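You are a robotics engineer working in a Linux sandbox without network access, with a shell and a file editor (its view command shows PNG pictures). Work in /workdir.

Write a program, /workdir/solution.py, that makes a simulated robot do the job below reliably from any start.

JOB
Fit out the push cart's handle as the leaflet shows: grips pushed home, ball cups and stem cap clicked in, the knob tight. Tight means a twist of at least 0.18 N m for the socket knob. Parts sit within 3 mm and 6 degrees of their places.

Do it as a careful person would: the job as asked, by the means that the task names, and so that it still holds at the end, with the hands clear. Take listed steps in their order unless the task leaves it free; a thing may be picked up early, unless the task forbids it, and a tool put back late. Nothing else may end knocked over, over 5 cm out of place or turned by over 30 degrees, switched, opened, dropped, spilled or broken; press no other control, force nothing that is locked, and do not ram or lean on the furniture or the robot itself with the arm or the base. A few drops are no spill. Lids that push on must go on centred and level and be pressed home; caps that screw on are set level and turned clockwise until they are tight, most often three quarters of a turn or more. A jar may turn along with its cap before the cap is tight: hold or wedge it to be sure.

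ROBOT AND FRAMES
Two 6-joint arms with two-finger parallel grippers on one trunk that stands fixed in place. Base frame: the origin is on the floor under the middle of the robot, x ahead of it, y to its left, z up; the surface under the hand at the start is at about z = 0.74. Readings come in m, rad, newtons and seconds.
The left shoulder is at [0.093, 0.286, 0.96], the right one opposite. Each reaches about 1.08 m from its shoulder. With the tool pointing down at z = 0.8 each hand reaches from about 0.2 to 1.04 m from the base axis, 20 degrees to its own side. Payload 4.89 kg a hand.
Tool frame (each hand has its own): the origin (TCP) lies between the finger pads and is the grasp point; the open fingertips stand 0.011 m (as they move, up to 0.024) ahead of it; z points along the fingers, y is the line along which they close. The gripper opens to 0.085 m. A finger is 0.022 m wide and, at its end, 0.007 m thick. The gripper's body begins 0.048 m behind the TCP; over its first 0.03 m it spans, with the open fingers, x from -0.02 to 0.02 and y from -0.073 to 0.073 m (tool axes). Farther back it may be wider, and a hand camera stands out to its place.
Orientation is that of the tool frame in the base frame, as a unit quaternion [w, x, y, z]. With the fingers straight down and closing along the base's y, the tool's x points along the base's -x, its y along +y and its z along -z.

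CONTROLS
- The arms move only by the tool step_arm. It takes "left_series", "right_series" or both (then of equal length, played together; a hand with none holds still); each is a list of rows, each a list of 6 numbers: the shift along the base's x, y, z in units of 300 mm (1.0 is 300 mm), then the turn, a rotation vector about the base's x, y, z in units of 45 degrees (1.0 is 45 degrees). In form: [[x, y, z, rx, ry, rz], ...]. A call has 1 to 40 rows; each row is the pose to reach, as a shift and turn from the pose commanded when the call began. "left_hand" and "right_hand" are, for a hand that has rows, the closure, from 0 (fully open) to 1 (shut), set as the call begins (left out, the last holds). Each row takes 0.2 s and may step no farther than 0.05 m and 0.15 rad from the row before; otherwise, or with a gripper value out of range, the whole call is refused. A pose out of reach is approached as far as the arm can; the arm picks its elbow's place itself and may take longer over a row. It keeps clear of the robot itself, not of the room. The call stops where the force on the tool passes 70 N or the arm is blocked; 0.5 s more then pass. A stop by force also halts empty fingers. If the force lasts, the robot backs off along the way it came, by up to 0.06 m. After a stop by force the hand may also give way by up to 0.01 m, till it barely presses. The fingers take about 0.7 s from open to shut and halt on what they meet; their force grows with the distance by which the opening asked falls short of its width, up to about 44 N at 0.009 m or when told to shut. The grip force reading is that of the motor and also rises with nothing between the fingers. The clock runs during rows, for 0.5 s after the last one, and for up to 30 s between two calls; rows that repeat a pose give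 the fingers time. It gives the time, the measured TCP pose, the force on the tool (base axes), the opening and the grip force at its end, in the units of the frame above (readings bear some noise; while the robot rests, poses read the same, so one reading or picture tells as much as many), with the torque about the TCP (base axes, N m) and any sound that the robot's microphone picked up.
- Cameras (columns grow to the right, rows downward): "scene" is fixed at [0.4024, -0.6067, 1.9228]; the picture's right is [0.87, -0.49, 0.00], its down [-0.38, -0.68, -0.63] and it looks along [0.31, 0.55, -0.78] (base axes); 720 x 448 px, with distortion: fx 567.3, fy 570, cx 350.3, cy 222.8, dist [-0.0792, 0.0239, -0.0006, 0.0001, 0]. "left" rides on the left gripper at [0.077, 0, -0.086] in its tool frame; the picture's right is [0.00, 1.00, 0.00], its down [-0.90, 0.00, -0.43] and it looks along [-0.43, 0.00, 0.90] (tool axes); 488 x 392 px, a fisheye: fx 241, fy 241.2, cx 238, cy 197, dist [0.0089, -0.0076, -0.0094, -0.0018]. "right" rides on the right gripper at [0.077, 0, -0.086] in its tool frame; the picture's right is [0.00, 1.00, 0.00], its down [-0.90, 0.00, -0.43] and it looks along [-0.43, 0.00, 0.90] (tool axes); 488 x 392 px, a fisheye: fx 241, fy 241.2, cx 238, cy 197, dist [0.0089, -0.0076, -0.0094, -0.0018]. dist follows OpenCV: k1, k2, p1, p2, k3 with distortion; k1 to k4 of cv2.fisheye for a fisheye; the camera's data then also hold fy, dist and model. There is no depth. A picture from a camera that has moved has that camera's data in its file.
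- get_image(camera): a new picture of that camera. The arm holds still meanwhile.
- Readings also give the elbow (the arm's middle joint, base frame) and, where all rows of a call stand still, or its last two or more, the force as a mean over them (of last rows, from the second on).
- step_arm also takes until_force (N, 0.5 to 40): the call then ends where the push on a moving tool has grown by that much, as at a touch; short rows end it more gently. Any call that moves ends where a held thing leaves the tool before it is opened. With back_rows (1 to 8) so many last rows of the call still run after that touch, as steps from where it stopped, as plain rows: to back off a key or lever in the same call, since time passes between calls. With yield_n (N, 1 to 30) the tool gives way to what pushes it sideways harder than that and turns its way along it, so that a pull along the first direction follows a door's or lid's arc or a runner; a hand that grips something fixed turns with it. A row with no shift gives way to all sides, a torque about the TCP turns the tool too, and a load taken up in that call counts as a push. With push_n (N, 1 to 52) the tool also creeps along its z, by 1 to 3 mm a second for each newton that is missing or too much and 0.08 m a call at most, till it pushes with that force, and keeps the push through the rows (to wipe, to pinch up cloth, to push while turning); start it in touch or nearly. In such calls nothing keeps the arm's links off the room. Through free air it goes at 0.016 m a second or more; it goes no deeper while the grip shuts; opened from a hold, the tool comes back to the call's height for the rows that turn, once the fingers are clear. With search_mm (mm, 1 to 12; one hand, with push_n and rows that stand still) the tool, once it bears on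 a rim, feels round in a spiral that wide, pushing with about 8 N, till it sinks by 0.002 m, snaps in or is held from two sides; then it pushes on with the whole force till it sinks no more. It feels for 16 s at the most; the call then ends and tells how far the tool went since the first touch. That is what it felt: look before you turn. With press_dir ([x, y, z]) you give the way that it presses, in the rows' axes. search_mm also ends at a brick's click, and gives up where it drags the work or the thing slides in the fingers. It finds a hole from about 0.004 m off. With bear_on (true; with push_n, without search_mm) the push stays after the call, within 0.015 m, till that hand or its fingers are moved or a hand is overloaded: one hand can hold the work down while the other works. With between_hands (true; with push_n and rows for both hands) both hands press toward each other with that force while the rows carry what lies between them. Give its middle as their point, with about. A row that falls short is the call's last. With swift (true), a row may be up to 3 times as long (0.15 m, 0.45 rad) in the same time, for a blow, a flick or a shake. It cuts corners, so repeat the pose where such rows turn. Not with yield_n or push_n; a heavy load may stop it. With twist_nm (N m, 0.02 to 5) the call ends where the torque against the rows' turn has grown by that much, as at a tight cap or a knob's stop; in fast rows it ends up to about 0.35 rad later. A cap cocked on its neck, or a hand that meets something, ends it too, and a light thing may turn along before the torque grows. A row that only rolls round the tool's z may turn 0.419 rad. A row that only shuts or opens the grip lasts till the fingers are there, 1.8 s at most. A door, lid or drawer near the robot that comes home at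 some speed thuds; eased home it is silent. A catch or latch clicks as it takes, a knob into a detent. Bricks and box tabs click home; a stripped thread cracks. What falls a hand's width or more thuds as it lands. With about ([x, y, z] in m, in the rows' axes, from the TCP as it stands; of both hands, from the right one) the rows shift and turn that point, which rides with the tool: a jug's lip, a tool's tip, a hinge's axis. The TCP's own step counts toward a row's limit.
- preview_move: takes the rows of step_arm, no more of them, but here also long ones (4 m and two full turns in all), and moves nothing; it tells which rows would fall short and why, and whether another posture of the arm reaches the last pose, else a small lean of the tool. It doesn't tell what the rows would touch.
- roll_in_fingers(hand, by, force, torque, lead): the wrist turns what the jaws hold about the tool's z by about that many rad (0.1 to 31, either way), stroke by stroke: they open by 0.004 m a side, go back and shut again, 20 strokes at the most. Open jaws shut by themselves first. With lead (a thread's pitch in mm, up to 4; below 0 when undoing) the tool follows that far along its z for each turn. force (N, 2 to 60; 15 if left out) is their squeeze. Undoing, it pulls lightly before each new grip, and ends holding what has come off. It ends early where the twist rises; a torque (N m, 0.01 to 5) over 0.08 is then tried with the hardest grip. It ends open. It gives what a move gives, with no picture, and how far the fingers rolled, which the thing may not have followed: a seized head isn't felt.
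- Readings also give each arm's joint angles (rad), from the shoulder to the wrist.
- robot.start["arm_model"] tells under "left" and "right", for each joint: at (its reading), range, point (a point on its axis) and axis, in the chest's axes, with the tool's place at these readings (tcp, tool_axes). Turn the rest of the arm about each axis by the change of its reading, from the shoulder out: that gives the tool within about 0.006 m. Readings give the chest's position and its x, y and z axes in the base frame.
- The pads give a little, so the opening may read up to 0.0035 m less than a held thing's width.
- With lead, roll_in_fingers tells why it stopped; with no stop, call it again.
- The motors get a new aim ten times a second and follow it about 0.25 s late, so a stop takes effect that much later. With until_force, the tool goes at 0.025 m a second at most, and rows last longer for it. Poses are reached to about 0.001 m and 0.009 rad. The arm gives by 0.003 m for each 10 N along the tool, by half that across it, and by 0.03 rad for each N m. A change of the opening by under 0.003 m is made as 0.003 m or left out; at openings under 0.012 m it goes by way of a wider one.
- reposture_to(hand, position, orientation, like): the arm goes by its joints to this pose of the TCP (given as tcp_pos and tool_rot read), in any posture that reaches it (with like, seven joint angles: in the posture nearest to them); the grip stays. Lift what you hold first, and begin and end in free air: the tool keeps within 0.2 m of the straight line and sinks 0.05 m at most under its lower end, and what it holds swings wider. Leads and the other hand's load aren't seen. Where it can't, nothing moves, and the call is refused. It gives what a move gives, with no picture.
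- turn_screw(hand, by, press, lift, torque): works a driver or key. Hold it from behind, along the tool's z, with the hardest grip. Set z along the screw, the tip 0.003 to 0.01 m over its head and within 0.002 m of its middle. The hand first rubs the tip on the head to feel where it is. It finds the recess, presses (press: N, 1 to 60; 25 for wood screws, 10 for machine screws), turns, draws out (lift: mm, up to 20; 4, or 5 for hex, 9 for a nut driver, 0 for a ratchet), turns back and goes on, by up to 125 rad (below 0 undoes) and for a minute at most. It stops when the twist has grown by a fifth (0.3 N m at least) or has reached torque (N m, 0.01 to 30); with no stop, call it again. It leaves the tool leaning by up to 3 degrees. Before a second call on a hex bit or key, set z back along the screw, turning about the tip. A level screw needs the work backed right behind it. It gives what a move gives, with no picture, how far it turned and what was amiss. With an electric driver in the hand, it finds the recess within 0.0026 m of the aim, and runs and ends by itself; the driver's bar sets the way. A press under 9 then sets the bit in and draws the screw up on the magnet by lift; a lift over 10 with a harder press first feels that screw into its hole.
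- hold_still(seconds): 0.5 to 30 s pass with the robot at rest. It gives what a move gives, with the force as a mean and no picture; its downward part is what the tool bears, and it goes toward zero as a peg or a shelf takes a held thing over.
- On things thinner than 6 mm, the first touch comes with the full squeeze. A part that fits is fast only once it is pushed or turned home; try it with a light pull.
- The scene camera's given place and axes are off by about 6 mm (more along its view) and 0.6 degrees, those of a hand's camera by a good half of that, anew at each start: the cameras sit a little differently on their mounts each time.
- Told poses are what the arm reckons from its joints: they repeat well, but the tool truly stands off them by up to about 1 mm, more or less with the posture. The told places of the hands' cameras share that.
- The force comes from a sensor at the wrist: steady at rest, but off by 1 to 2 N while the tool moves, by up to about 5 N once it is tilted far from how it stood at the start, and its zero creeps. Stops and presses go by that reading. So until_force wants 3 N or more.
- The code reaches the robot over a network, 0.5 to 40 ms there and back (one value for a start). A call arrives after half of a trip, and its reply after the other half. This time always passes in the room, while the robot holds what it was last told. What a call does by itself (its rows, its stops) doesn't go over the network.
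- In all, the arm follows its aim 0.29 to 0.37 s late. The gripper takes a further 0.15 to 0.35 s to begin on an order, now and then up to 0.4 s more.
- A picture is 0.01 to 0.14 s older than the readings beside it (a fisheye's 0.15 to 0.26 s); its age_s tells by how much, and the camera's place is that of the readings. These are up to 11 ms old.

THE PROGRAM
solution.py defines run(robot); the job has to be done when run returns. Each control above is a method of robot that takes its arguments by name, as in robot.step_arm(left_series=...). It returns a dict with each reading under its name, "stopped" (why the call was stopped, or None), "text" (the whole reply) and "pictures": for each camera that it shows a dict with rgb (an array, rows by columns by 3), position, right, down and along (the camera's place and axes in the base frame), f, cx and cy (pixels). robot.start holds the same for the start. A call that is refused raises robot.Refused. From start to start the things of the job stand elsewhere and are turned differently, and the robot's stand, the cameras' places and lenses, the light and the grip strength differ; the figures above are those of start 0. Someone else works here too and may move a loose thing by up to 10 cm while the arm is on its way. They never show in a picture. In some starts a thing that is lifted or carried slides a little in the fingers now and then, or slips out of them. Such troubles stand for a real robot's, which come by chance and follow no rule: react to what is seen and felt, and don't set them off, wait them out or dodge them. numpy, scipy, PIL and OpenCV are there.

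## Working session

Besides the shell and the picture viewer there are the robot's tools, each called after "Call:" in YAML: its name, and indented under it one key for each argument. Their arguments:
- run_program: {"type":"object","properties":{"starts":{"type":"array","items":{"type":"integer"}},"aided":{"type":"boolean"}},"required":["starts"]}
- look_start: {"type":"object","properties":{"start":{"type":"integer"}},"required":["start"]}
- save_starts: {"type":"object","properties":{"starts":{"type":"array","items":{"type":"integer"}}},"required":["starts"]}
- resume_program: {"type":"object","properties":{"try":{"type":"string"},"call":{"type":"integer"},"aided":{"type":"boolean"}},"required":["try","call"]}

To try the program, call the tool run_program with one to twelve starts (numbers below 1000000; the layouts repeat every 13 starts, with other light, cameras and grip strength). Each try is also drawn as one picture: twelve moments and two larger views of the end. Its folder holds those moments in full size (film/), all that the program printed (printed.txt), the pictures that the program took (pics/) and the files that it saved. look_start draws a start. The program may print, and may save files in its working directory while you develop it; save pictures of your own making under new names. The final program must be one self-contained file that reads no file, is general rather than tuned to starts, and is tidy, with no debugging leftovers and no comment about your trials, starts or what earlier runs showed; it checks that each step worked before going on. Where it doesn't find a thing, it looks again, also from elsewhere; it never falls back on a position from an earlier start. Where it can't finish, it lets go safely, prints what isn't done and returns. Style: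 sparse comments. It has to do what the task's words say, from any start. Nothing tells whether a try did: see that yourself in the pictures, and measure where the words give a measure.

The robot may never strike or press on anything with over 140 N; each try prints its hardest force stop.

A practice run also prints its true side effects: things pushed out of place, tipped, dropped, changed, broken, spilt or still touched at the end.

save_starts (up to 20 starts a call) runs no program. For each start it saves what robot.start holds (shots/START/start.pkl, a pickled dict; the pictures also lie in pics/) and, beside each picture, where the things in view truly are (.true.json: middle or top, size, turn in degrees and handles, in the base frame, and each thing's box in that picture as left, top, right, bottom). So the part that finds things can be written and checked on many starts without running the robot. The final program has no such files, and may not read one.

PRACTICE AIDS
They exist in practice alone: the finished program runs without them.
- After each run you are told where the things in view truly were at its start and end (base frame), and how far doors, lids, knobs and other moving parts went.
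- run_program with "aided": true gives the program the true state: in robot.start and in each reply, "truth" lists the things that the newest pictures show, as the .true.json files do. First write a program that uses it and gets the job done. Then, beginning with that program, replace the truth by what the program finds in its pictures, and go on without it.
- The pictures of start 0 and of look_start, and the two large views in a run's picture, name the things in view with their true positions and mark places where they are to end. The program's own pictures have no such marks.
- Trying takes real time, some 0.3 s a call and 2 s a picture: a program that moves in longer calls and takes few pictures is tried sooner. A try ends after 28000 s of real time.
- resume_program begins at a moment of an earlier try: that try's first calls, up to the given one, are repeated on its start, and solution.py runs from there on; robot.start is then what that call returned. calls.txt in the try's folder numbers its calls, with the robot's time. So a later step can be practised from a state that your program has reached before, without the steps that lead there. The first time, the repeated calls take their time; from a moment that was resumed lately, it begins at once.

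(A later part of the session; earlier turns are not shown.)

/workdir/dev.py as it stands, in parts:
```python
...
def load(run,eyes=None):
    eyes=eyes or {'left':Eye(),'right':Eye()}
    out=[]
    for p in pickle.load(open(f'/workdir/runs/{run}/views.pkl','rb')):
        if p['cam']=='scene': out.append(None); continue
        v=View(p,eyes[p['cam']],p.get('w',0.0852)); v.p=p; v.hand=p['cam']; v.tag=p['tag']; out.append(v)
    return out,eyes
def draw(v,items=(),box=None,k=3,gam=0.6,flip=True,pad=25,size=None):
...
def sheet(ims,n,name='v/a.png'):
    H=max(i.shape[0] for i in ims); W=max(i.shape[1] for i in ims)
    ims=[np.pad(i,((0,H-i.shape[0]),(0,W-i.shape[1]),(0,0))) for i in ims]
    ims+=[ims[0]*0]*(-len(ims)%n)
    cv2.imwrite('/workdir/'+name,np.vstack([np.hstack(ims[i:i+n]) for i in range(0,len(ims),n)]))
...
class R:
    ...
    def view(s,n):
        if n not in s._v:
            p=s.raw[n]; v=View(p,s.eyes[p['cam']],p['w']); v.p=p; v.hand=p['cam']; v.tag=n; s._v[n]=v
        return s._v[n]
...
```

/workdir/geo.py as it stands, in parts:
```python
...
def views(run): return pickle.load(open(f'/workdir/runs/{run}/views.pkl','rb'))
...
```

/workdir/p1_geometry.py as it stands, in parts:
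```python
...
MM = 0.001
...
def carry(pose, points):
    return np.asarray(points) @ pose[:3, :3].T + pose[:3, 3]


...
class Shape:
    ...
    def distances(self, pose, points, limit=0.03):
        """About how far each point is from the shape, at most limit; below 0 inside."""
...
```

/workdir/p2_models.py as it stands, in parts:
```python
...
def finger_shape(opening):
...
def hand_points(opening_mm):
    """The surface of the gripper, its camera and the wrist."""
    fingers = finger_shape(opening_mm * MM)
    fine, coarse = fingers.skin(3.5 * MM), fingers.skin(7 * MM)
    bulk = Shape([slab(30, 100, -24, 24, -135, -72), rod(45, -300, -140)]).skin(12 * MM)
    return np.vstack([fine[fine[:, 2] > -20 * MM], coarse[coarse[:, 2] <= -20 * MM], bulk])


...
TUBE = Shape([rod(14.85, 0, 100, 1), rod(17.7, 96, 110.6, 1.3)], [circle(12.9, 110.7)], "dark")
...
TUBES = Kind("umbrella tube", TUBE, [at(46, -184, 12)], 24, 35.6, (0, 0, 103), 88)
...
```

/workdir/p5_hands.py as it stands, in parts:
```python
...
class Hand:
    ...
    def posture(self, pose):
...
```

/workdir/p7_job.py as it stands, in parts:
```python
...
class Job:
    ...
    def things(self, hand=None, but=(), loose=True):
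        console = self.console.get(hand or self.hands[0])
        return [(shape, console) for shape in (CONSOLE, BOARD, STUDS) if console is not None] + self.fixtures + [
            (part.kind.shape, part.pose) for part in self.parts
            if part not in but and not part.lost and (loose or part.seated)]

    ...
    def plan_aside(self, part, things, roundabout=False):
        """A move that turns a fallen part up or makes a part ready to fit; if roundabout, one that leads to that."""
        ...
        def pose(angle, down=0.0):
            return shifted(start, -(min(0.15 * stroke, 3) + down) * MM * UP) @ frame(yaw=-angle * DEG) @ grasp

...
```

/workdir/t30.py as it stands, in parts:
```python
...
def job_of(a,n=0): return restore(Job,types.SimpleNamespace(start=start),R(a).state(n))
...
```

```bash
cd /workdir && f=runs/018_start26/log.txt; n=$(grep -n "aside umbrella tube" $f | sed -n 2p | cut -d: -f1); sed -n "$n,+26p" $f | cut -c1-160; echo; f=runs/018_start31/log.txt; n=$(grep -n "aside umbrella socket" $f | sed -n 1p | cut -d: -f1); sed -n "$n,+14p" $f | cut -c1-160;  n=$(grep -n "aside umbrella socket" $f | sed -n 2p | cut -d: -f1); sed -n "$n,+13p" $f | cut -c1-160
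```

```text
   > ===== aside umbrella tube right 11.0 [0.8379, -0.2206, 0.7401] [30, -58] 0
593 r 15 {right_hand: 0.39} t 1237.7 [0.8393, -0.1996, 0.8137] F [0.6, 2.8, 0.2] M [-0.37, 0.04, -0.1] w 0.0512 0.0
594 look right
   > sighted umbrella tube [ 0.33 -0.46  0.    0.    0.    6.75] 0.63
595 r 1  t 1238.8 [0.8394, -0.1993, 0.8076] F [1.5, 3.0, 0.5] M [-0.4, 0.15, -0.13] w 0.0512 0.1
596 r 4 {until_force: 6} t 1240.8 [0.8395, -0.1992, 0.7797] F [0.0, 2.5, 0.9] M [-0.29, 0.01, -0.04] w 0.0512 0.0
   | stopped in row 4 (right hand): touch
597 r 1 {until_force: 6} t 1241.9 [0.8398, -0.1995, 0.7793] F [1.7, 4.0, 0.1] M [-0.56, 0.2, -0.17] w 0.0512 0.1
   | stopped in row 1 (right hand): touch
598 r 1 {right_hand: 0.39} t 1242.8 [0.8399, -0.1997, 0.78] F [0.9, 4.5, 1.3] M [-0.44, 0.07, -0.1] w 0.0512 0.0
599 r 1  t 1243.7 [0.8386, -0.1994, 0.807] F [1.0, 3.1, -0.5] M [-0.47, 0.12, -0.14] w 0.0512 0.0
   > TROUBLE the umbrella tube was not caught
   > ===== aside umbrella tube right 11.3 [0.8379, -0.2206, 0.7401] [30, -58] 0
600 r 5 {right_hand: 0.39} t 1245.8 [0.8395, -0.1999, 0.8132] F [0.3, 2.8, -0.2] M [-0.4, 0.02, -0.06] w 0.0512 0.0
601 look right
   > sighted umbrella tube [ 0.1   0.09 -0.01  0.    0.    0.79] 0.63
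602 r 1  t 1246.8 [0.8395, -0.199, 0.807] F [1.5, 2.9, 0.2] M [-0.41, 0.15, -0.18] w 0.0512 0.0
603 r 4 {until_force: 6} t 1248.9 [0.8393, -0.1993, 0.7803] F [0.5, 2.8, 0.3] M [-0.38, 0.03, -0.1] w 0.0512 0.1
   | stopped in row 4 (right hand): touch
604 r 1 {until_force: 6} t 1250.0 [0.8395, -0.1998, 0.7794] F [0.0, 2.1, 1.6] M [-0.27, 0.06, -0.06] w 0.0512 0.1
   | stopped in row 1 (right hand): touch
605 r 1 {right_hand: 0.39} t 1250.9 [0.8394, -0.1998, 0.7795] F [0.9, 2.2, 0.9] M [-0.32, 0.09, -0.13] w 0.0512 0.1
606 r 1  t 1251.8 [0.8392, -0.1989, 0.8063] F [1.0, 2.1, -0.2] M [-0.3, 0.1, -0.13] w 0.0512 0.2
   > TROUBLE the umbrella tube was not caught
   > ===== aside umbrella tube right 11.2 [0.8379, -0.2206, 0.7401] [30, -58] 0
607 r 3 {right_hand: 0.39} t 1253.7 [0.8394, -0.1996, 0.813] F [0.9, 2.6, 0.0] M [-0.35, 0.09, -0.09] w 0.0512 0.1
608 look right

   > ===== aside umbrella socket right 7.4 [0.8474, -0.202, 0.74] [-45, 45] 0
397 r 25 {right_hand: 0.32} t 847.4 [0.7962, -0.1584, 0.8184] F [0.3, 0.4, 1.4] M [-0.21, 0.06, -0.01] w 0.0581 0.1
398 look right
   > sighted umbrella socket [ 0.19  0.91  0.1   0.    0.   -6.14] 0.89
399 r 1  t 848.4 [0.7964, -0.1573, 0.8126] F [0.6, -0.2, 1.5] M [-0.15, 0.1, 0.04] w 0.0581 0.1
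400 r 1  t 849.2 [0.7964, -0.1576, 0.8125] F [0.5, 0.1, 1.5] M [-0.19, 0.08, 0.0] w 0.0581 0.2
401 r 4 {until_force: 6} t 851.5 [0.7957, -0.1579, 0.7729] F [0.2, -0.1, 1.6] M [-0.18, 0.06, 0.0] w 0.0581 0.1
402 r 1 {right_hand: 1.0} t 853.6 [0.7957, -0.1579, 0.7729] F [0.6, 0.2, 1.9] M [-0.21, 0.11, 0.02] w 0.0415 40.3
   > grasp miss [ 0.51  0.15  0.23 -0.4   0.37 -1.31] 0.0415
403 r 2  t 854.7 [0.796, -0.158, 0.7842] F [0.1, 0.4, 0.4] M [-0.17, 0.02, -0.05] w 0.0415 40.4
404 r 30  t 861.6 [0.815, -0.2496, 0.8136] F [1.6, 0.5, 0.5] M [-0.12, 0.16, 0.16] w 0.0415 39.9
405 look right
   > held [-0.33  0.87 -0.04 -0.32 -0.09  2.56] 0.65
   > TRUE slide [0.0, -1.0, -0.0] tilt 0 pitch 45
406 r 1  t 862.8 [0.8157, -0.2504, 0.8034] F [2.2, 0.4, 0.6] M [-0.11, 0.2, 0.21] w 0.0415 39.7
   > ===== aside umbrella socket right 2.3 [0.7982, -0.2023, 0.7541] [0, 1] 90
431 r 19 {right_hand: 0.41} t 936.7 [0.8435, -0.1467, 0.82] F [0.2, -0.6, 1.4] M [0.09, 0.04, 0.0] w 0.0503 0.0
432 r 12 {right_hand: 0.41} t 939.8 [0.8268, -0.143, 0.8187] F [-0.3, 0.2, 1.0] M [-0.01, -0.04, 0.0] w 0.0503 0.0
433 look right
   > sighted umbrella socket [ 0.95  0.04 -0.01  0.    0.   21.77] 0.8
434 r 1  t 940.8 [0.8281, -0.1445, 0.8128] F [0.0, 0.0, 1.5] M [0.02, 0.02, 0.01] w 0.0503 0.1
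435 r 4 {until_force: 6} t 942.6 [0.829, -0.1444, 0.7959] F [-0.8, -0.1, 2.6] M [0.04, -0.07, 0.0] w 0.0503 0.2
   | stopped in row 4 (right hand): touch
436 r 2 {until_force: 6} t 943.6 [0.8288, -0.1445, 0.7959] F [0.8, -0.3, 2.2] M [0.09, 0.02, 0.01] w 0.0503 0.6
   | stopped in row 2 (right hand): touch
437 r 1 {right_hand: 0.41} t 944.5 [0.8287, -0.1445, 0.7962] F [0.3, -0.3, 2.8] M [0.08, 0.03, 0.0] w 0.0503 0.2
438 r 1  t 945.4 [0.8283, -0.1445, 0.8116] F [-0.1, -0.3, 1.2] M [0.04, 0.0, -0.01] w 0.0503 0.1
   > TROUBLE the umbrella socket was not caught
   > ===== aside umbrella socket right 2.9 [0.8536, -0.2447, 0.7541] [0, -1] 90
```

```bash
cd /workdir && f=runs/018_start25/log.txt; n=$(grep -n "aside knob" $f | sed -n 2p | cut -d: -f1); sed -n "$n,+14p" $f | cut -c1-160;  n=$(grep -n "aside knob" $f | sed -n 3p | cut -d: -f1); sed -n "$n,+50p" $f | cut -c1-130 | grep -v "look\|stopped"; f=runs/018_start30/log.txt; n=$(grep -n "aside ball cup" $f | sed -n 1p | cut -d: -f1); sed -n "$n,+14p" $f | cut -c1-160; n=$(grep -n "ball was not caught" $f | sed -n 1p | cut -d: -f1); sed -n "$((n-11)),+12p" $f | cut -c1-160
```

```text
   > ===== aside knob right 3.8 [0.7807, -0.1718, 0.74] [-38, 59] 0
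1188 r 29 {right_hand: 0.44} t 2243.2 [0.7441, -0.1469, 0.8082] F [-0.7, 0.8, -0.5] M [-0.06, -0.1, 0.0] w 0.0481 0.1
1189 look right
   > sighted knob [  3.48   1.71  -0.02  -0.     0.   204.33] 0.45
1190 r 3  t 2244.5 [0.7433, -0.1485, 0.803] F [-0.9, 0.4, -1.1] M [-0.06, -0.17, 0.03] w 0.0481 0.1
1191 r 1  t 2245.3 [0.7438, -0.1496, 0.8021] F [-0.3, 1.1, -0.7] M [-0.12, -0.09, -0.05] w 0.0481 0.0
1192 r 1  t 2246.1 [0.7433, -0.1483, 0.8022] F [-0.5, 1.0, -0.7] M [-0.1, -0.12, -0.04] w 0.0481 0.0
1193 r 4 {until_force: 6} t 2248.0 [0.7439, -0.1483, 0.7694] F [-0.2, 0.6, 0.7] M [0.02, 0.02, -0.03] w 0.0481 0.1
1194 r 1 {right_hand: 1.0} t 2250.0 [0.744, -0.1489, 0.7687] F [0.4, 0.7, 0.0] M [-0.04, 0.05, -0.08] w 0.0333 37.2
   > grasp miss [-0.39  0.15  0.94  2.91  1.71  0.98] 0.0333
1195 r 2  t 2251.0 [0.7439, -0.149, 0.7814] F [0.3, 0.7, -1.5] M [-0.1, -0.07, -0.08] w 0.0333 37.1
1196 r 23  t 2256.3 [0.7891, -0.1839, 0.7974] F [-0.8, -1.6, 1.2] M [-0.15, -0.2, -0.19] w 0.0333 36.7
1197 look right
   > held [-0.19 -0.08 -0.01  0.   -0.23 -0.95] 0.53
1198 r 1  t 2257.3 [0.7893, -0.1837, 0.7866] F [-0.3, -2.2, 0.6] M [-0.04, -0.12, -0.17] w 0.0333 37.1
   > ===== aside knob right 0.7 [0.8499, -0.1915, 0.74] [-30, -30] 0
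1231 r 15 {right_hand: 0.44} t 2337.0 [0.9402, -0.0261, 0.8089] F [0.3, -0.9, -0.7] M [0.15, -0.05, 0.1] w 0.0481 0.1
   > sighted knob [  2.71   0.81  -0.     0.     0.   -14.91] 0.87
1233 r 1  t 2337.9 [0.9422, -0.025, 0.8026] F [0.7, -0.6, 0.0] M [0.11, 0.04, 0.09] w 0.0481 0.1
1234 r 1  t 2338.7 [0.9434, -0.0259, 0.8036] F [0.5, -1.1, -0.6] M [0.17, -0.01, 0.11] w 0.0481 0.1
1235 r 1  t 2339.5 [0.9423, -0.0251, 0.8028] F [1.4, -1.2, -0.5] M [0.17, 0.1, 0.13] w 0.0481 0.0
1236 r 3 {until_force: 6} t 2341.1 [0.9428, -0.0251, 0.7783] F [1.1, -0.7, -0.1] M [0.11, 0.1, 0.09] w 0.0481 0.0
1237 r 1 {right_hand: 1.0} t 2343.1 [0.9428, -0.0251, 0.7782] F [1.1, -0.5, 0.3] M [0.1, 0.13, 0.08] w 0.0326 38.2
   > grasp miss [-0.06 -0.21  0.26  5.45 -7.   -4.34] 0.0326
1238 r 2  t 2344.1 [0.9432, -0.0252, 0.7906] F [0.9, -0.6, -0.9] M [0.1, 0.03, 0.06] w 0.0326 37.2
1239 r 23  t 2349.4 [0.8375, -0.1926, 0.8129] F [0.7, -0.6, -0.1] M [0.11, 0.07, 0.07] w 0.0326 37.9
   > held [-0.25 -1.47 -0.03  0.09 -0.09  0.21] 0.57
1241 r 1  t 2350.3 [0.8377, -0.1926, 0.8032] F [0.9, -0.5, 0.0] M [0.09, 0.09, 0.06] w 0.0326 37.8
1242 r 7 {until_force: 4} t 2352.4 [0.8377, -0.1916, 0.778] F [0.8, 0.3, 0.2] M [0.01, 0.03, 0.01] w 0.0326 37.2
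1243 r 1 {right_hand: 0.56} t 2353.6 [0.8377, -0.1916, 0.778] F [0.5, 0.3, 0.1] M [0.0, 0.03, 0.01] w 0.0381 0.0
1244 r 6  t 2355.4 [0.8375, -0.1916, 0.8226] F [0.5, -0.5, -0.4] M [0.09, 0.02, 0.05] w 0.0381 0.0
   > ===== knob right 11.7 0.52 [0, 0]
1245 r 6 {right_hand: 0.44} t 2357.5 [0.8505, -0.1937, 0.8031] F [0.2, 0.2, -0.7] M [-0.04, 0.02, -0.01] w 0.0481 0.1
   > sighted knob [  -2.08   -0.25   -0.02    0.     -0.   -194.09] 0.71
1247 r 2  t 2358.6 [0.8479, -0.1927, 0.7974] F [0.6, 0.3, -1.1] M [-0.05, 0.07, -0.02] w 0.0481 0.1
1248 r 3 {until_force: 6} t 2360.2 [0.8474, -0.1941, 0.7727] F [0.6, 0.2, -0.7] M [-0.02, 0.08, -0.01] w 0.0481 0.0
1249 r 1 {right_hand: 1.0} t 2361.6 [0.8474, -0.1941, 0.7726] F [0.6, 0.3, -0.2] M [-0.04, 0.06, -0.01] w 0.0314 37.7
   > grasp miss [ 0.48  0.58  0.26  0.29 -3.89 -1.11] 0.0314
1250 r 2  t 2362.6 [0.8476, -0.1939, 0.7847] F [0.3, -0.3, -1.7] M [0.03, 0.04, -0.04] w 0.0314 37.6
1251 r 21  t 2367.7 [0.8563, -0.0493, 0.8653] F [1.0, 0.2, -1.3] M [-0.03, 0.12, -0.02] w 0.0314 37.9
1252 r 5  t 2369.3 [0.8569, -0.045, 0.8552] F [0.3, -0.4, -0.3] M [0.07, 0.04, -0.01] w 0.0314 37.8
   > held [ 0.16 -0.29  0.02 -0.16  0.02  1.04] 0.53
   > console [ 0.67 -0.94  0.01  0.    0.    0.  ] 0.55
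1254 r 2  t 2370.5 [0.8571, -0.0449, 0.8456] F [0.6, 0.4, -0.7] M [-0.05, 0.06, -0.02] w 0.0314 37.9
1255 r 4 {until_force: 4} t 2371.7 [0.8567, -0.0452, 0.8416] F [0.4, 0.2, 0.8] M [-0.04, 0.09, -0.02] w 0.0314 38.0
   > first touch True 6.31 [ 0.36 -0.04 -6.31  1.68 -4.06 -2.85]
1256 r 13 {twist_nm: 0.25} t 2374.9 [0.8581, -0.0464, 0.8417] F [0.0, 0.0, 0.2] M [-0.02, -0.02, -0.01] w 0.0314 37.5
1257 r 1 {right_hand: 0.53} t 2376.1 [0.8581, -0.0464, 0.8417] F [-0.1, 0.1, -0.4] M [-0.02, -0.02, -0.02] w 0.04 0.0
1258 r 11  t 2378.9 [0.8574, -0.046, 0.8455] F [-2.7, -2.0, 6.7] M [-0.3, 0.12, -0.1] w 0.0407 3.4
1259 r 1 {right_hand: 1.0} t 2380.5 [0.8578, -0.0442, 0.851] F [-3.3, 1.5, 15.0] M [-0.13, 0.1, -0.05] w 0.0 27.8
   > TROUBLE the knob came off its stud
1260 r 25 {right_hand: 0.0} t 2386.2 [0.758, -0.0445, 0.9108] F [1.0, 0.1, -0.4] M [0.01, 0.1, 0.0] w 0.0847 0.0
1262 r 13 {right_hand: 0.0} t 2389.4 [0.808, -0.1314, 0.92] F [0.7, -1.3, -0.2] M [0.15, 0.06, 0.08] w 0.0847 0.0
1264 r 17 {right_hand: 0.0} t 2393.4 [0.8236, -0.0237, 0.921] F [0.5, -0.3, -0.9] M [0.04, 0.05, -0.03] w 0.0847 0.1
1266 r 21 {right_hand: 0.0} t 2400.3 [0.7015, 0.0219, 0.8943] F [1.7, 0.6, -1.0] M [-0.07, 0.18, -0.06] w 0.0847 0.0
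1267 r 10 {right_hand: 0.0} t 2402.9 [0.672, 0.0319, 0.8162] F [0.8, 0.7, -0.1] M [-0.05, 0.08, -0.05] w 0.0847 0.0
   > ===== aside ball cup left 0.5 [0.67, 0.182, 0.74] [-30, -30] 0
193 l 23 {left_hand: 0.44} t 429.2 [0.8163, 0.2347, 0.8363] F [0.5, -1.7, 1.2] M [0.28, 0.0, -0.07] w 0.0473 0.0
194 l 20 {left_hand: 0.44} t 433.9 [0.8088, 0.2483, 0.8105] F [0.4, -1.5, 0.8] M [0.23, -0.05, -0.12] w 0.0473 0.1
195 look left
   > sighted ball cup [-0.59 -1.09  0.02  0.    0.    0.  ] 0.83
196 l 1  t 434.8 [0.8084, 0.247, 0.8051] F [-0.4, -1.9, 1.2] M [0.31, -0.14, -0.07] w 0.0473 0.1
197 l 1  t 435.6 [0.8084, 0.2472, 0.8041] F [-0.1, -1.5, 1.2] M [0.27, -0.11, -0.08] w 0.0473 0.0
198 l 3 {until_force: 6} t 437.3 [0.8087, 0.2472, 0.7806] F [-0.2, -1.7, 1.3] M [0.31, -0.12, -0.08] w 0.0473 0.1
199 l 1 {left_hand: 1.0} t 438.9 [0.8086, 0.2471, 0.7806] F [0.4, -1.3, 0.8] M [0.2, -0.05, -0.11] w 0.0 28.2
   > grasp miss [-0.24  0.04 -0.04 -3.36 -6.73  2.65] 0.0
200 l 1 {left_hand: 0.44} t 440.4 [0.8085, 0.2472, 0.7807] F [0.3, -1.4, 0.9] M [0.22, -0.06, -0.12] w 0.0473 0.0
201 l 1  t 441.3 [0.8079, 0.2472, 0.8046] F [0.2, -1.9, 1.2] M [0.3, -0.07, -0.1] w 0.0473 0.1
   > TROUBLE the ball cup was not caught
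   > ===== aside ball cup left 0.5 [0.67, 0.182, 0.74] [-30, -30] 0
202 l 7 {left_hand: 0.44} t 451.5 [0.809, 0.2486, 0.8133] F [-0.2, -1.4, 0.9] M [0.24, -0.12, -0.08] w 0.0473 0.2
   > ===== golf ball left 15.0 0.09 [0, 0]
285 l 10 {left_hand: 0.31} t 645.6 [0.842, 0.6094, 0.8185] F [0.5, -0.9, 1.5] M [0.11, 0.05, 0.02] w 0.0592 0.0
286 look left
   > sighted golf ball [1.   0.56 0.02 0.   0.   0.  ] 1.0
287 l 1  t 646.5 [0.8427, 0.6107, 0.8123] F [0.7, -0.8, 1.9] M [0.1, 0.1, 0.03] w 0.0592 0.1
288 l 5 {until_force: 6} t 648.8 [0.8426, 0.6096, 0.7797] F [1.1, -1.6, 2.7] M [0.19, 0.15, 0.03] w 0.0592 0.1
   | stopped in row 5 (left hand): touch
289 l 1 {until_force: 6} t 649.8 [0.8426, 0.6097, 0.7797] F [1.0, -1.9, 3.5] M [0.18, 0.16, 0.01] w 0.0592 0.0
   | stopped in row 1 (left hand): touch
290 l 1 {left_hand: 0.31} t 650.6 [0.8426, 0.6097, 0.7796] F [1.2, -0.7, 1.8] M [0.09, 0.17, 0.02] w 0.0592 0.0
291 l 1  t 651.5 [0.843, 0.61, 0.8117] F [1.4, -0.9, 1.8] M [0.14, 0.19, 0.0] w 0.0592 0.0
   > TROUBLE the golf ball was not caught
   > ===== golf ball left 15.0 0.1 [0, 0]
```

```bash
cd /workdir && f=runs/018_start31/log.txt; n=$(grep -n "aside umbrella socket" $f | sed -n 1p | cut -d: -f1); sed -n "$((n+14)),+4p" $f | cut -c1-200; grep -nE "^(40[5-8])\b" runs/018_start31/calls.txt | cut -c1-400;  f=runs/018_start30/log.txt; n=$(grep -n "aside umbrella socket" $f | sed -n 1p | cut -d: -f1); sed -n "$((n+1)),+20p" $f | cut -c1-150; f=runs/018_start25/log.txt; n=$(grep -n "aside knob" $f | sed -n 2p | cut -d: -f1); sed -n "$((n+15)),+3p" $f | cut -c1-200; python3 - <<'E'
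import cv2,numpy as np
fs=['runs/018_start31/d405_down.jpg','runs/018_start31/d433_take.jpg']
ims=[cv2.imread(f)[60:660,190:790] for f in fs]
cv2.imwrite('v/a.png',np.hstack(ims))
E
```

```text
406 r 1  t 862.8 [0.8157, -0.2504, 0.8034] F [2.2, 0.4, 0.6] M [-0.11, 0.2, 0.21] w 0.0415 39.7
407 r 7 {until_force: 4} t 864.9 [0.8146, -0.2497, 0.7781] F [1.9, 0.6, 2.0] M [-0.15, 0.17, 0.18] w 0.0415 39.9
   | stopped in row 7 (right hand): touch
408 r 1 {right_hand: 0.44} t 866.1 [0.8146, -0.2497, 0.7782] F [1.9, 0.3, 0.8] M [-0.08, 0.18, 0.18] w 0.0483 0.1
409 r 6  t 868.0 [0.8144, -0.2496, 0.823] F [2.0, 0.7, 1.2] M [-0.14, 0.17, 0.21] w 0.0483 0.1
405:405 861.6 s get_image
406:406 862.8 s step_arm
407:407 864.9 s step_arm
408:408 866.1 s step_arm
672 r 26 {right_hand: 0.41} t 1440.1 [0.776, -0.1513, 0.8187] F [-1.4, 0.3, 1.0] M [-0.11, -0.13, -0.14] w 0.05 0.1
673 look right
   > sighted umbrella socket [ 0.2   0.5   0.03 -0.    0.   -8.69] 0.93
674 r 1  t 1441.1 [0.7767, -0.1502, 0.8133] F [-1.1, 0.5, 1.0] M [-0.13, -0.11, -0.14] w 0.05 0.0
675 r 1  t 1441.9 [0.776, -0.1504, 0.8123] F [-0.2, 0.4, 1.1] M [-0.11, -0.01, -0.09] w 0.05 0.0
676 r 1  t 1442.7 [0.7758, -0.1499, 0.8126] F [-0.8, 0.8, 1.7] M [-0.2, -0.03, -0.16] w 0.05 0.1
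677 r 4 {until_force: 6} t 1444.8 [0.7762, -0.1499, 0.7749] F [-1.1, -0.5, 2.0] M [-0.08, -0.02, -0.06] w 0.05 0.0
678 r 1 {right_hand: 1.0} t 1446.8 [0.7762, -0.1499, 0.775] F [-1.1, -0.2, 2.0] M [-0.1, -0.01, -0.08] w 0.0415 37.5
   > grasp miss [-0.18 -0.19 -0.18  1.49 -6.54  3.22] 0.0415
679 r 2  t 1447.9 [0.7759, -0.1503, 0.7863] F [-1.0, 0.4, 0.5] M [-0.14, -0.09, -0.14] w 0.0415 37.9
680 r 24  t 1452.1 [0.7475, -0.1435, 0.8197] F [-1.5, 0.2, 0.8] M [-0.09, -0.14, -0.17] w 0.0303 1.3
   | stopped in row 18 (right hand): the held thing left the tool
   > TROUBLE the part left the fingers
681 r 17 {right_hand: 0.0} t 1456.2 [0.7791, -0.0312, 0.9203] F [-0.3, -0.4, 0.3] M [0.1, -0.05, -0.02] w 0.0853 0.0
682 look right
683 r 17 {right_hand: 0.0} t 1460.3 [0.8196, -0.131, 0.9204] F [-0.3, -0.1, -0.2] M [0.02, -0.05, -0.02] w 0.0853 0.0
684 look right
685 r 21 {right_hand: 0.0} t 1465.1 [0.8293, -0.2177, 0.92] F [-0.7, -0.3, 0.6] M [0.0, -0.12, -0.05] w 0.0853 0.1
686 look right
687 r 21 {right_hand: 0.0} t 1472.3 [0.8056, -0.1303, 0.8799] F [0.2, -0.2, 0.6] M [0.01, -0.01, -0.01] w 0.0853 0.0
688 r 13 {right_hand: 0.0} t 1475.5 [0.7954, -0.093, 0.8224] F [-0.8, -0.3, 0.5] M [0.04, -0.13, -0.02] w 0.0853 0.1
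1199 r 7 {until_force: 4} t 2259.3 [0.7892, -0.1848, 0.7623] F [-1.1, -1.8, 1.6] M [-0.09, -0.13, -0.17] w 0.0329 36.7
   | stopped in row 7 (right hand): touch
1200 r 1 {right_hand: 0.56} t 2260.5 [0.7892, -0.1847, 0.7624] F [-0.5, -1.4, 0.7] M [-0.09, -0.13, -0.15] w 0.0381 0.1
1201 r 6  t 2262.3 [0.7889, -0.1845, 0.8078] F [-0.7, -1.8, 0.2] M [-0.01, -0.12, -0.23] w 0.0381 0.2
```

View /workdir/v/a.png

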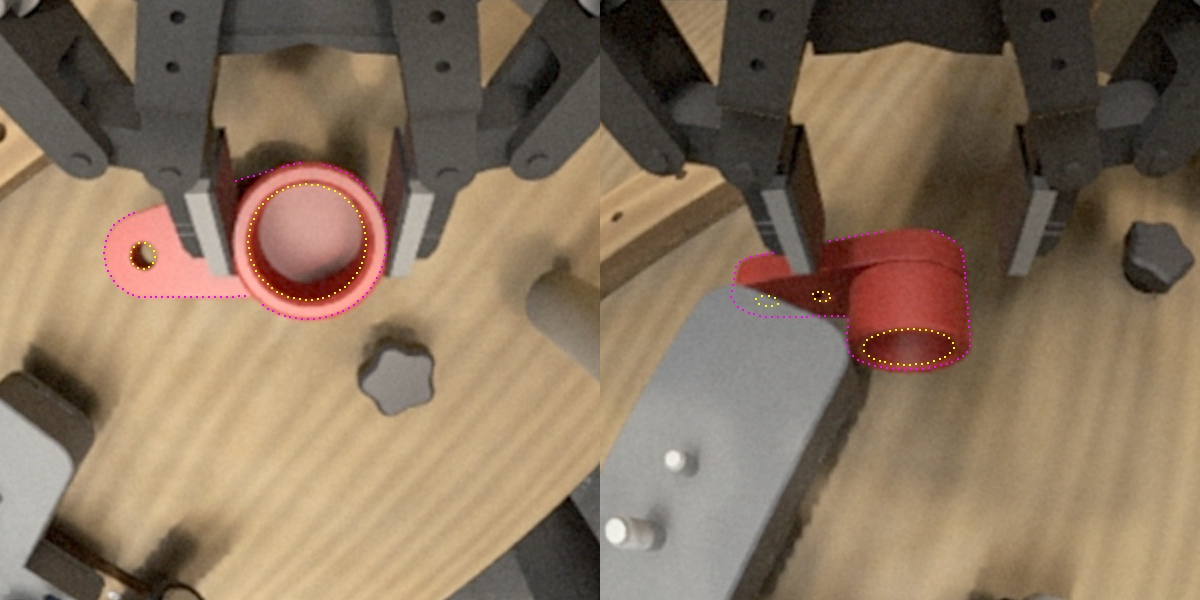

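```bash
cd /workdir && grep -H "DROPPED golf ball" runs/01[5-8]_start*/log.txt | sed 's/runs.//;s/.log.txt: *> DROPPED golf ball//'; for s in 25 29 30; do python3 - <<E
import pickle,numpy as np
seen=set()
for p in pickle.load(open('runs/018_start$s/views.pkl','rb')):
    for t in p['truth'] or []:
        if 'golf ball' in t['name']:
            k=tuple(np.round(t['centre'],2))
            if k not in seen: seen.add(k); print('$s',p['tag'],t['centre'],end='; ')
print()
E
done; cat t30.py | head -50
```

```text
018_start25 [0.9325, 0.338, 0.8233] 4 42
018_start26 [0.8678, 0.07, 0.8348] 19 38
018_start29 [0.9323, 0.4132, 0.7977] 6 35
018_start30 [0.8259, 0.1644, 0.8259] 24 36
018_start30 [0.8895, 0.1997, 0.8228] 7 34
018_start31 [0.8323, 0.1806, 0.8343] 9 18
018_start32 [0.8526, 0.2988, 0.8089] 18 36
018_start33 [0.8849, 0.2119, 0.8236] 9 37
25 2 [0.95, 0.485, 0.77]; 25 2 [0.946, 0.427, 0.77]; 25 2 [0.942, 0.369, 0.77]; 25 231 [0.808, 0.09, 0.835]; 25 238 [0.809, 0.09, 0.817]; 25 249 [1.183, 0.465, 0.761]; 25 314 [0.808, 0.03, 0.84]; 25 321 [0.809, 0.03, 0.817]; 
29 2 [0.99, 0.457, 0.77]; 29 2 [1.016, 0.405, 0.77]; 29 2 [1.043, 0.354, 0.77]; 29 179 [0.234, 0.136, 0.021]; 29 241 [0.806, 0.091, 0.837]; 29 246 [0.809, 0.09, 0.817]; 29 261 [0.808, 0.031, 0.835]; 29 268 [0.809, 0.03, 0.817]; 
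30 2 [0.964, 0.406, 0.77]; 30 2 [0.961, 0.348, 0.77]; 30 2 [0.957, 0.29, 0.77]; 30 227 [0.841, 0.61, 0.761]; 30 321 [0.808, 0.09, 0.835]; 30 328 [0.809, 0.09, 0.817]; 30 340 [-0.206, 0.644, 0.021]; 30 406 [0.808, 0.031, 0.835]; 30 411 [0.809, 0.03, 0.817]; 
# offline dry run of the planning logic: parts are teleported
exec(open('dev.py').read())
import types,glob
H=open('hooks.py').read(); exec(H[H.index('def pitches'):H.index('_persist=')])
start=pickle.load(open('shots/0/start.pkl','rb'))
def job_of(a,n=0): return restore(Job,types.SimpleNamespace(start=start),R(a).state(n))
def log(*a):
    if a[0]!='=====' or a[3]<4: print('   >',*a,flush=True)
def fake(job):
    def take(part,plan): plan.hand.cur=part; job.last=plan
    def set_down(hand,goal): hand.cur.pose=goal
    def seat(part,plan):
        part.pose=plan.goal; part.seated=True
        if part.kind is KNOBS:
            th=job.things(but=[part]); g=stroke_start(plan.hand,plan.goal,plan.grasp,th)
            print('      stroke room',min(round(1e3*hand_room(plan.hand,[g@frame(yaw=-a*DEG)@plan.grasp],.0396,th),1) for a in range(0,73,12)))
    job.take,job.set_down,job.seat=take,set_down,seat
    return job
def dry(job,tag):
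    t=time.time(); print('##',tag,len(job.parts))
    try:
        job.persist(job.free_hemmed)
        for kind in STEPS:
            for s in kind.seats: job.persist(job.advance,kind,s)
    except DeadEnd as e: print('   DEAD END',e)
    print('   time',round(time.time()-t),'unseated',[p.kind.name for p in job.parts if not p.seated],flush=True)
if __name__=='__main__':
  for a in sys.argv[1:]: dry(fake(job_of(a)),a)
```

```bash
cd /workdir && cat > t55.py <<'E'
__name__='x'
exec(open('t30.py').read())
r=R('018_26'); job=job_of('018_26',-2)
n=[t for t in r.notes if t['what']=='refound'][-1]
part=[p for p in job.parts if p.kind is TUBES][0]; part.pose=n['pose']
th=job.things(but=[part]); plan=job.plan_aside(part,th)
g=part.pose@plan.spin@plan.grasp; print(g,plan.opening,part.pose)
P=carry(g,hand_points(round(plan.opening/MM))); print(P[:,2].min(), TUBE.distances(part.pose,P).min(), [round(s.distances(p,P).min(),4) for s,p in th], plan.hand.posture(g).joints)
v=r.view(594); sheet([draw(v,[(TUBE,part.pose),(finger_shape(plan.opening),g)],k=2)],1)
E
python3 t55.py
```

```text
Traceback (most recent call last):
  File "/workdir/t55.py", line 7, in <module>
    g=part.pose@plan.spin@plan.grasp; print(g,plan.opening,part.pose)
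                ^^^^^^^^^
AttributeError: 'NoneType' object has no attribute 'spin'
```

View /workdir/v/a.png

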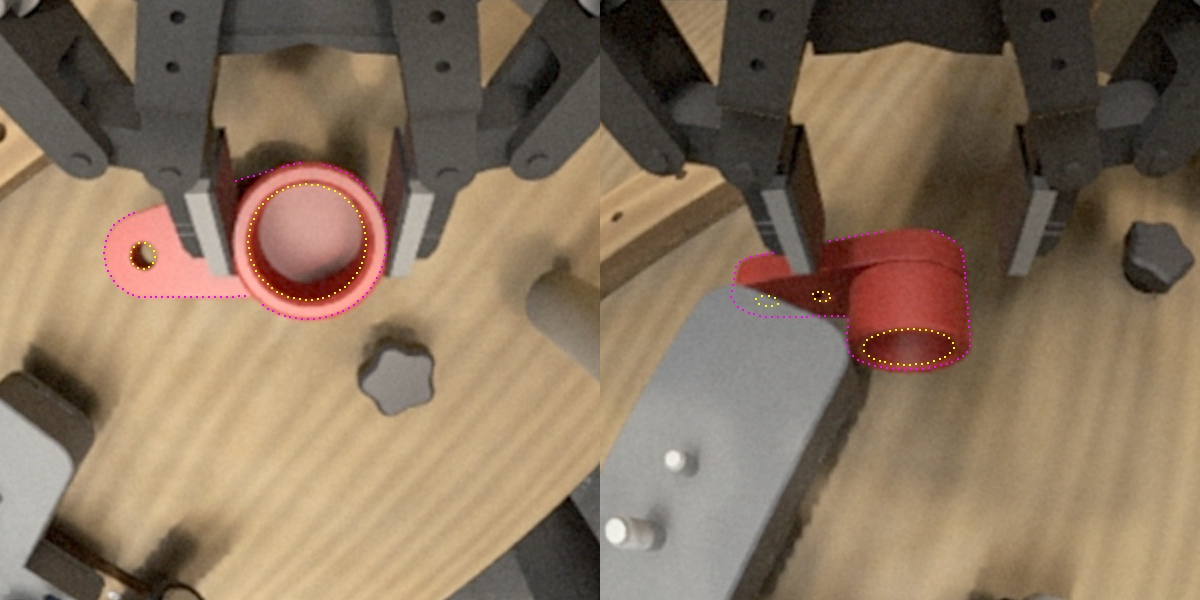

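```bash
cd /workdir && sed -i "s/job_of('018_26',-2)/job_of('018_26',671)/" t55.py && grep -n "def state" -A3 dev.py && python3 t55.py && python3 - <<'E'
import cv2
im=cv2.imread('/workdir/v/a.png'); cv2.imwrite('/workdir/v/a.png',cv2.resize(im,None,fx=.8,fy=.8,interpolation=cv2.INTER_AREA))
E
```

```text
63:    def state(s,n): return [t for t in s.states if t['n']<=max(n,s.states[0]['n'])][-1]
64-    def things(s,n,side='left',skip=None):
65-        st=s.state(n); K={k.name:k for k in STEPS}
66-        return [(sh,s.console[side]) for sh in (CONSOLE,BOARD,STUDS)]+[(Shape(a),p) for a,p in st['fixtures']]+[(K[k].shape,p) for k,p,_ in st['parts'] if skip is None or not skip(k,p)]
[[-0.0587 -0.9977 -0.0339  0.8393]
 [-0.864   0.0677 -0.4989 -0.1996]
 [ 0.5    -0.     -0.866   0.7724]
 [ 0.      0.      0.      1.    ]] 0.0516 [[-0.3428 -0.937   0.0677  0.8341]
 [ 0.0612  0.0496  0.9969 -0.276 ]
 [-0.9374  0.3458  0.0404  0.7548]
 [ 0.      0.      0.      1.    ]]
0.7489260338408014 0.01101292999554478 [np.float64(0.0188), np.float64(0.03), np.float64(0.03), np.float64(0.03), np.float64(0.03), np.float64(0.03), np.float64(0.03), np.float64(0.03), np.float64(0.03), np.float64(0.03), np.float64(0.03), np.float64(0.011), np.float64(0.03), np.float64(0.03), np.float64(0.03), np.float64(0.03), np.float64(0.03), np.float64(0.03), np.float64(0.03), np.float64(0.03), np.float64(0.03), np.float64(0.03), np.float64(0.03), np.float64(0.03), np.float64(0.03)] [[ 0.8474 -0.0789  0.982 ]
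 [ 0.7522 -0.1034  0.9999]
 [ 0.7689 -0.1683  0.9999]
 [ 0.7856 -0.2332  0.9999]]
```

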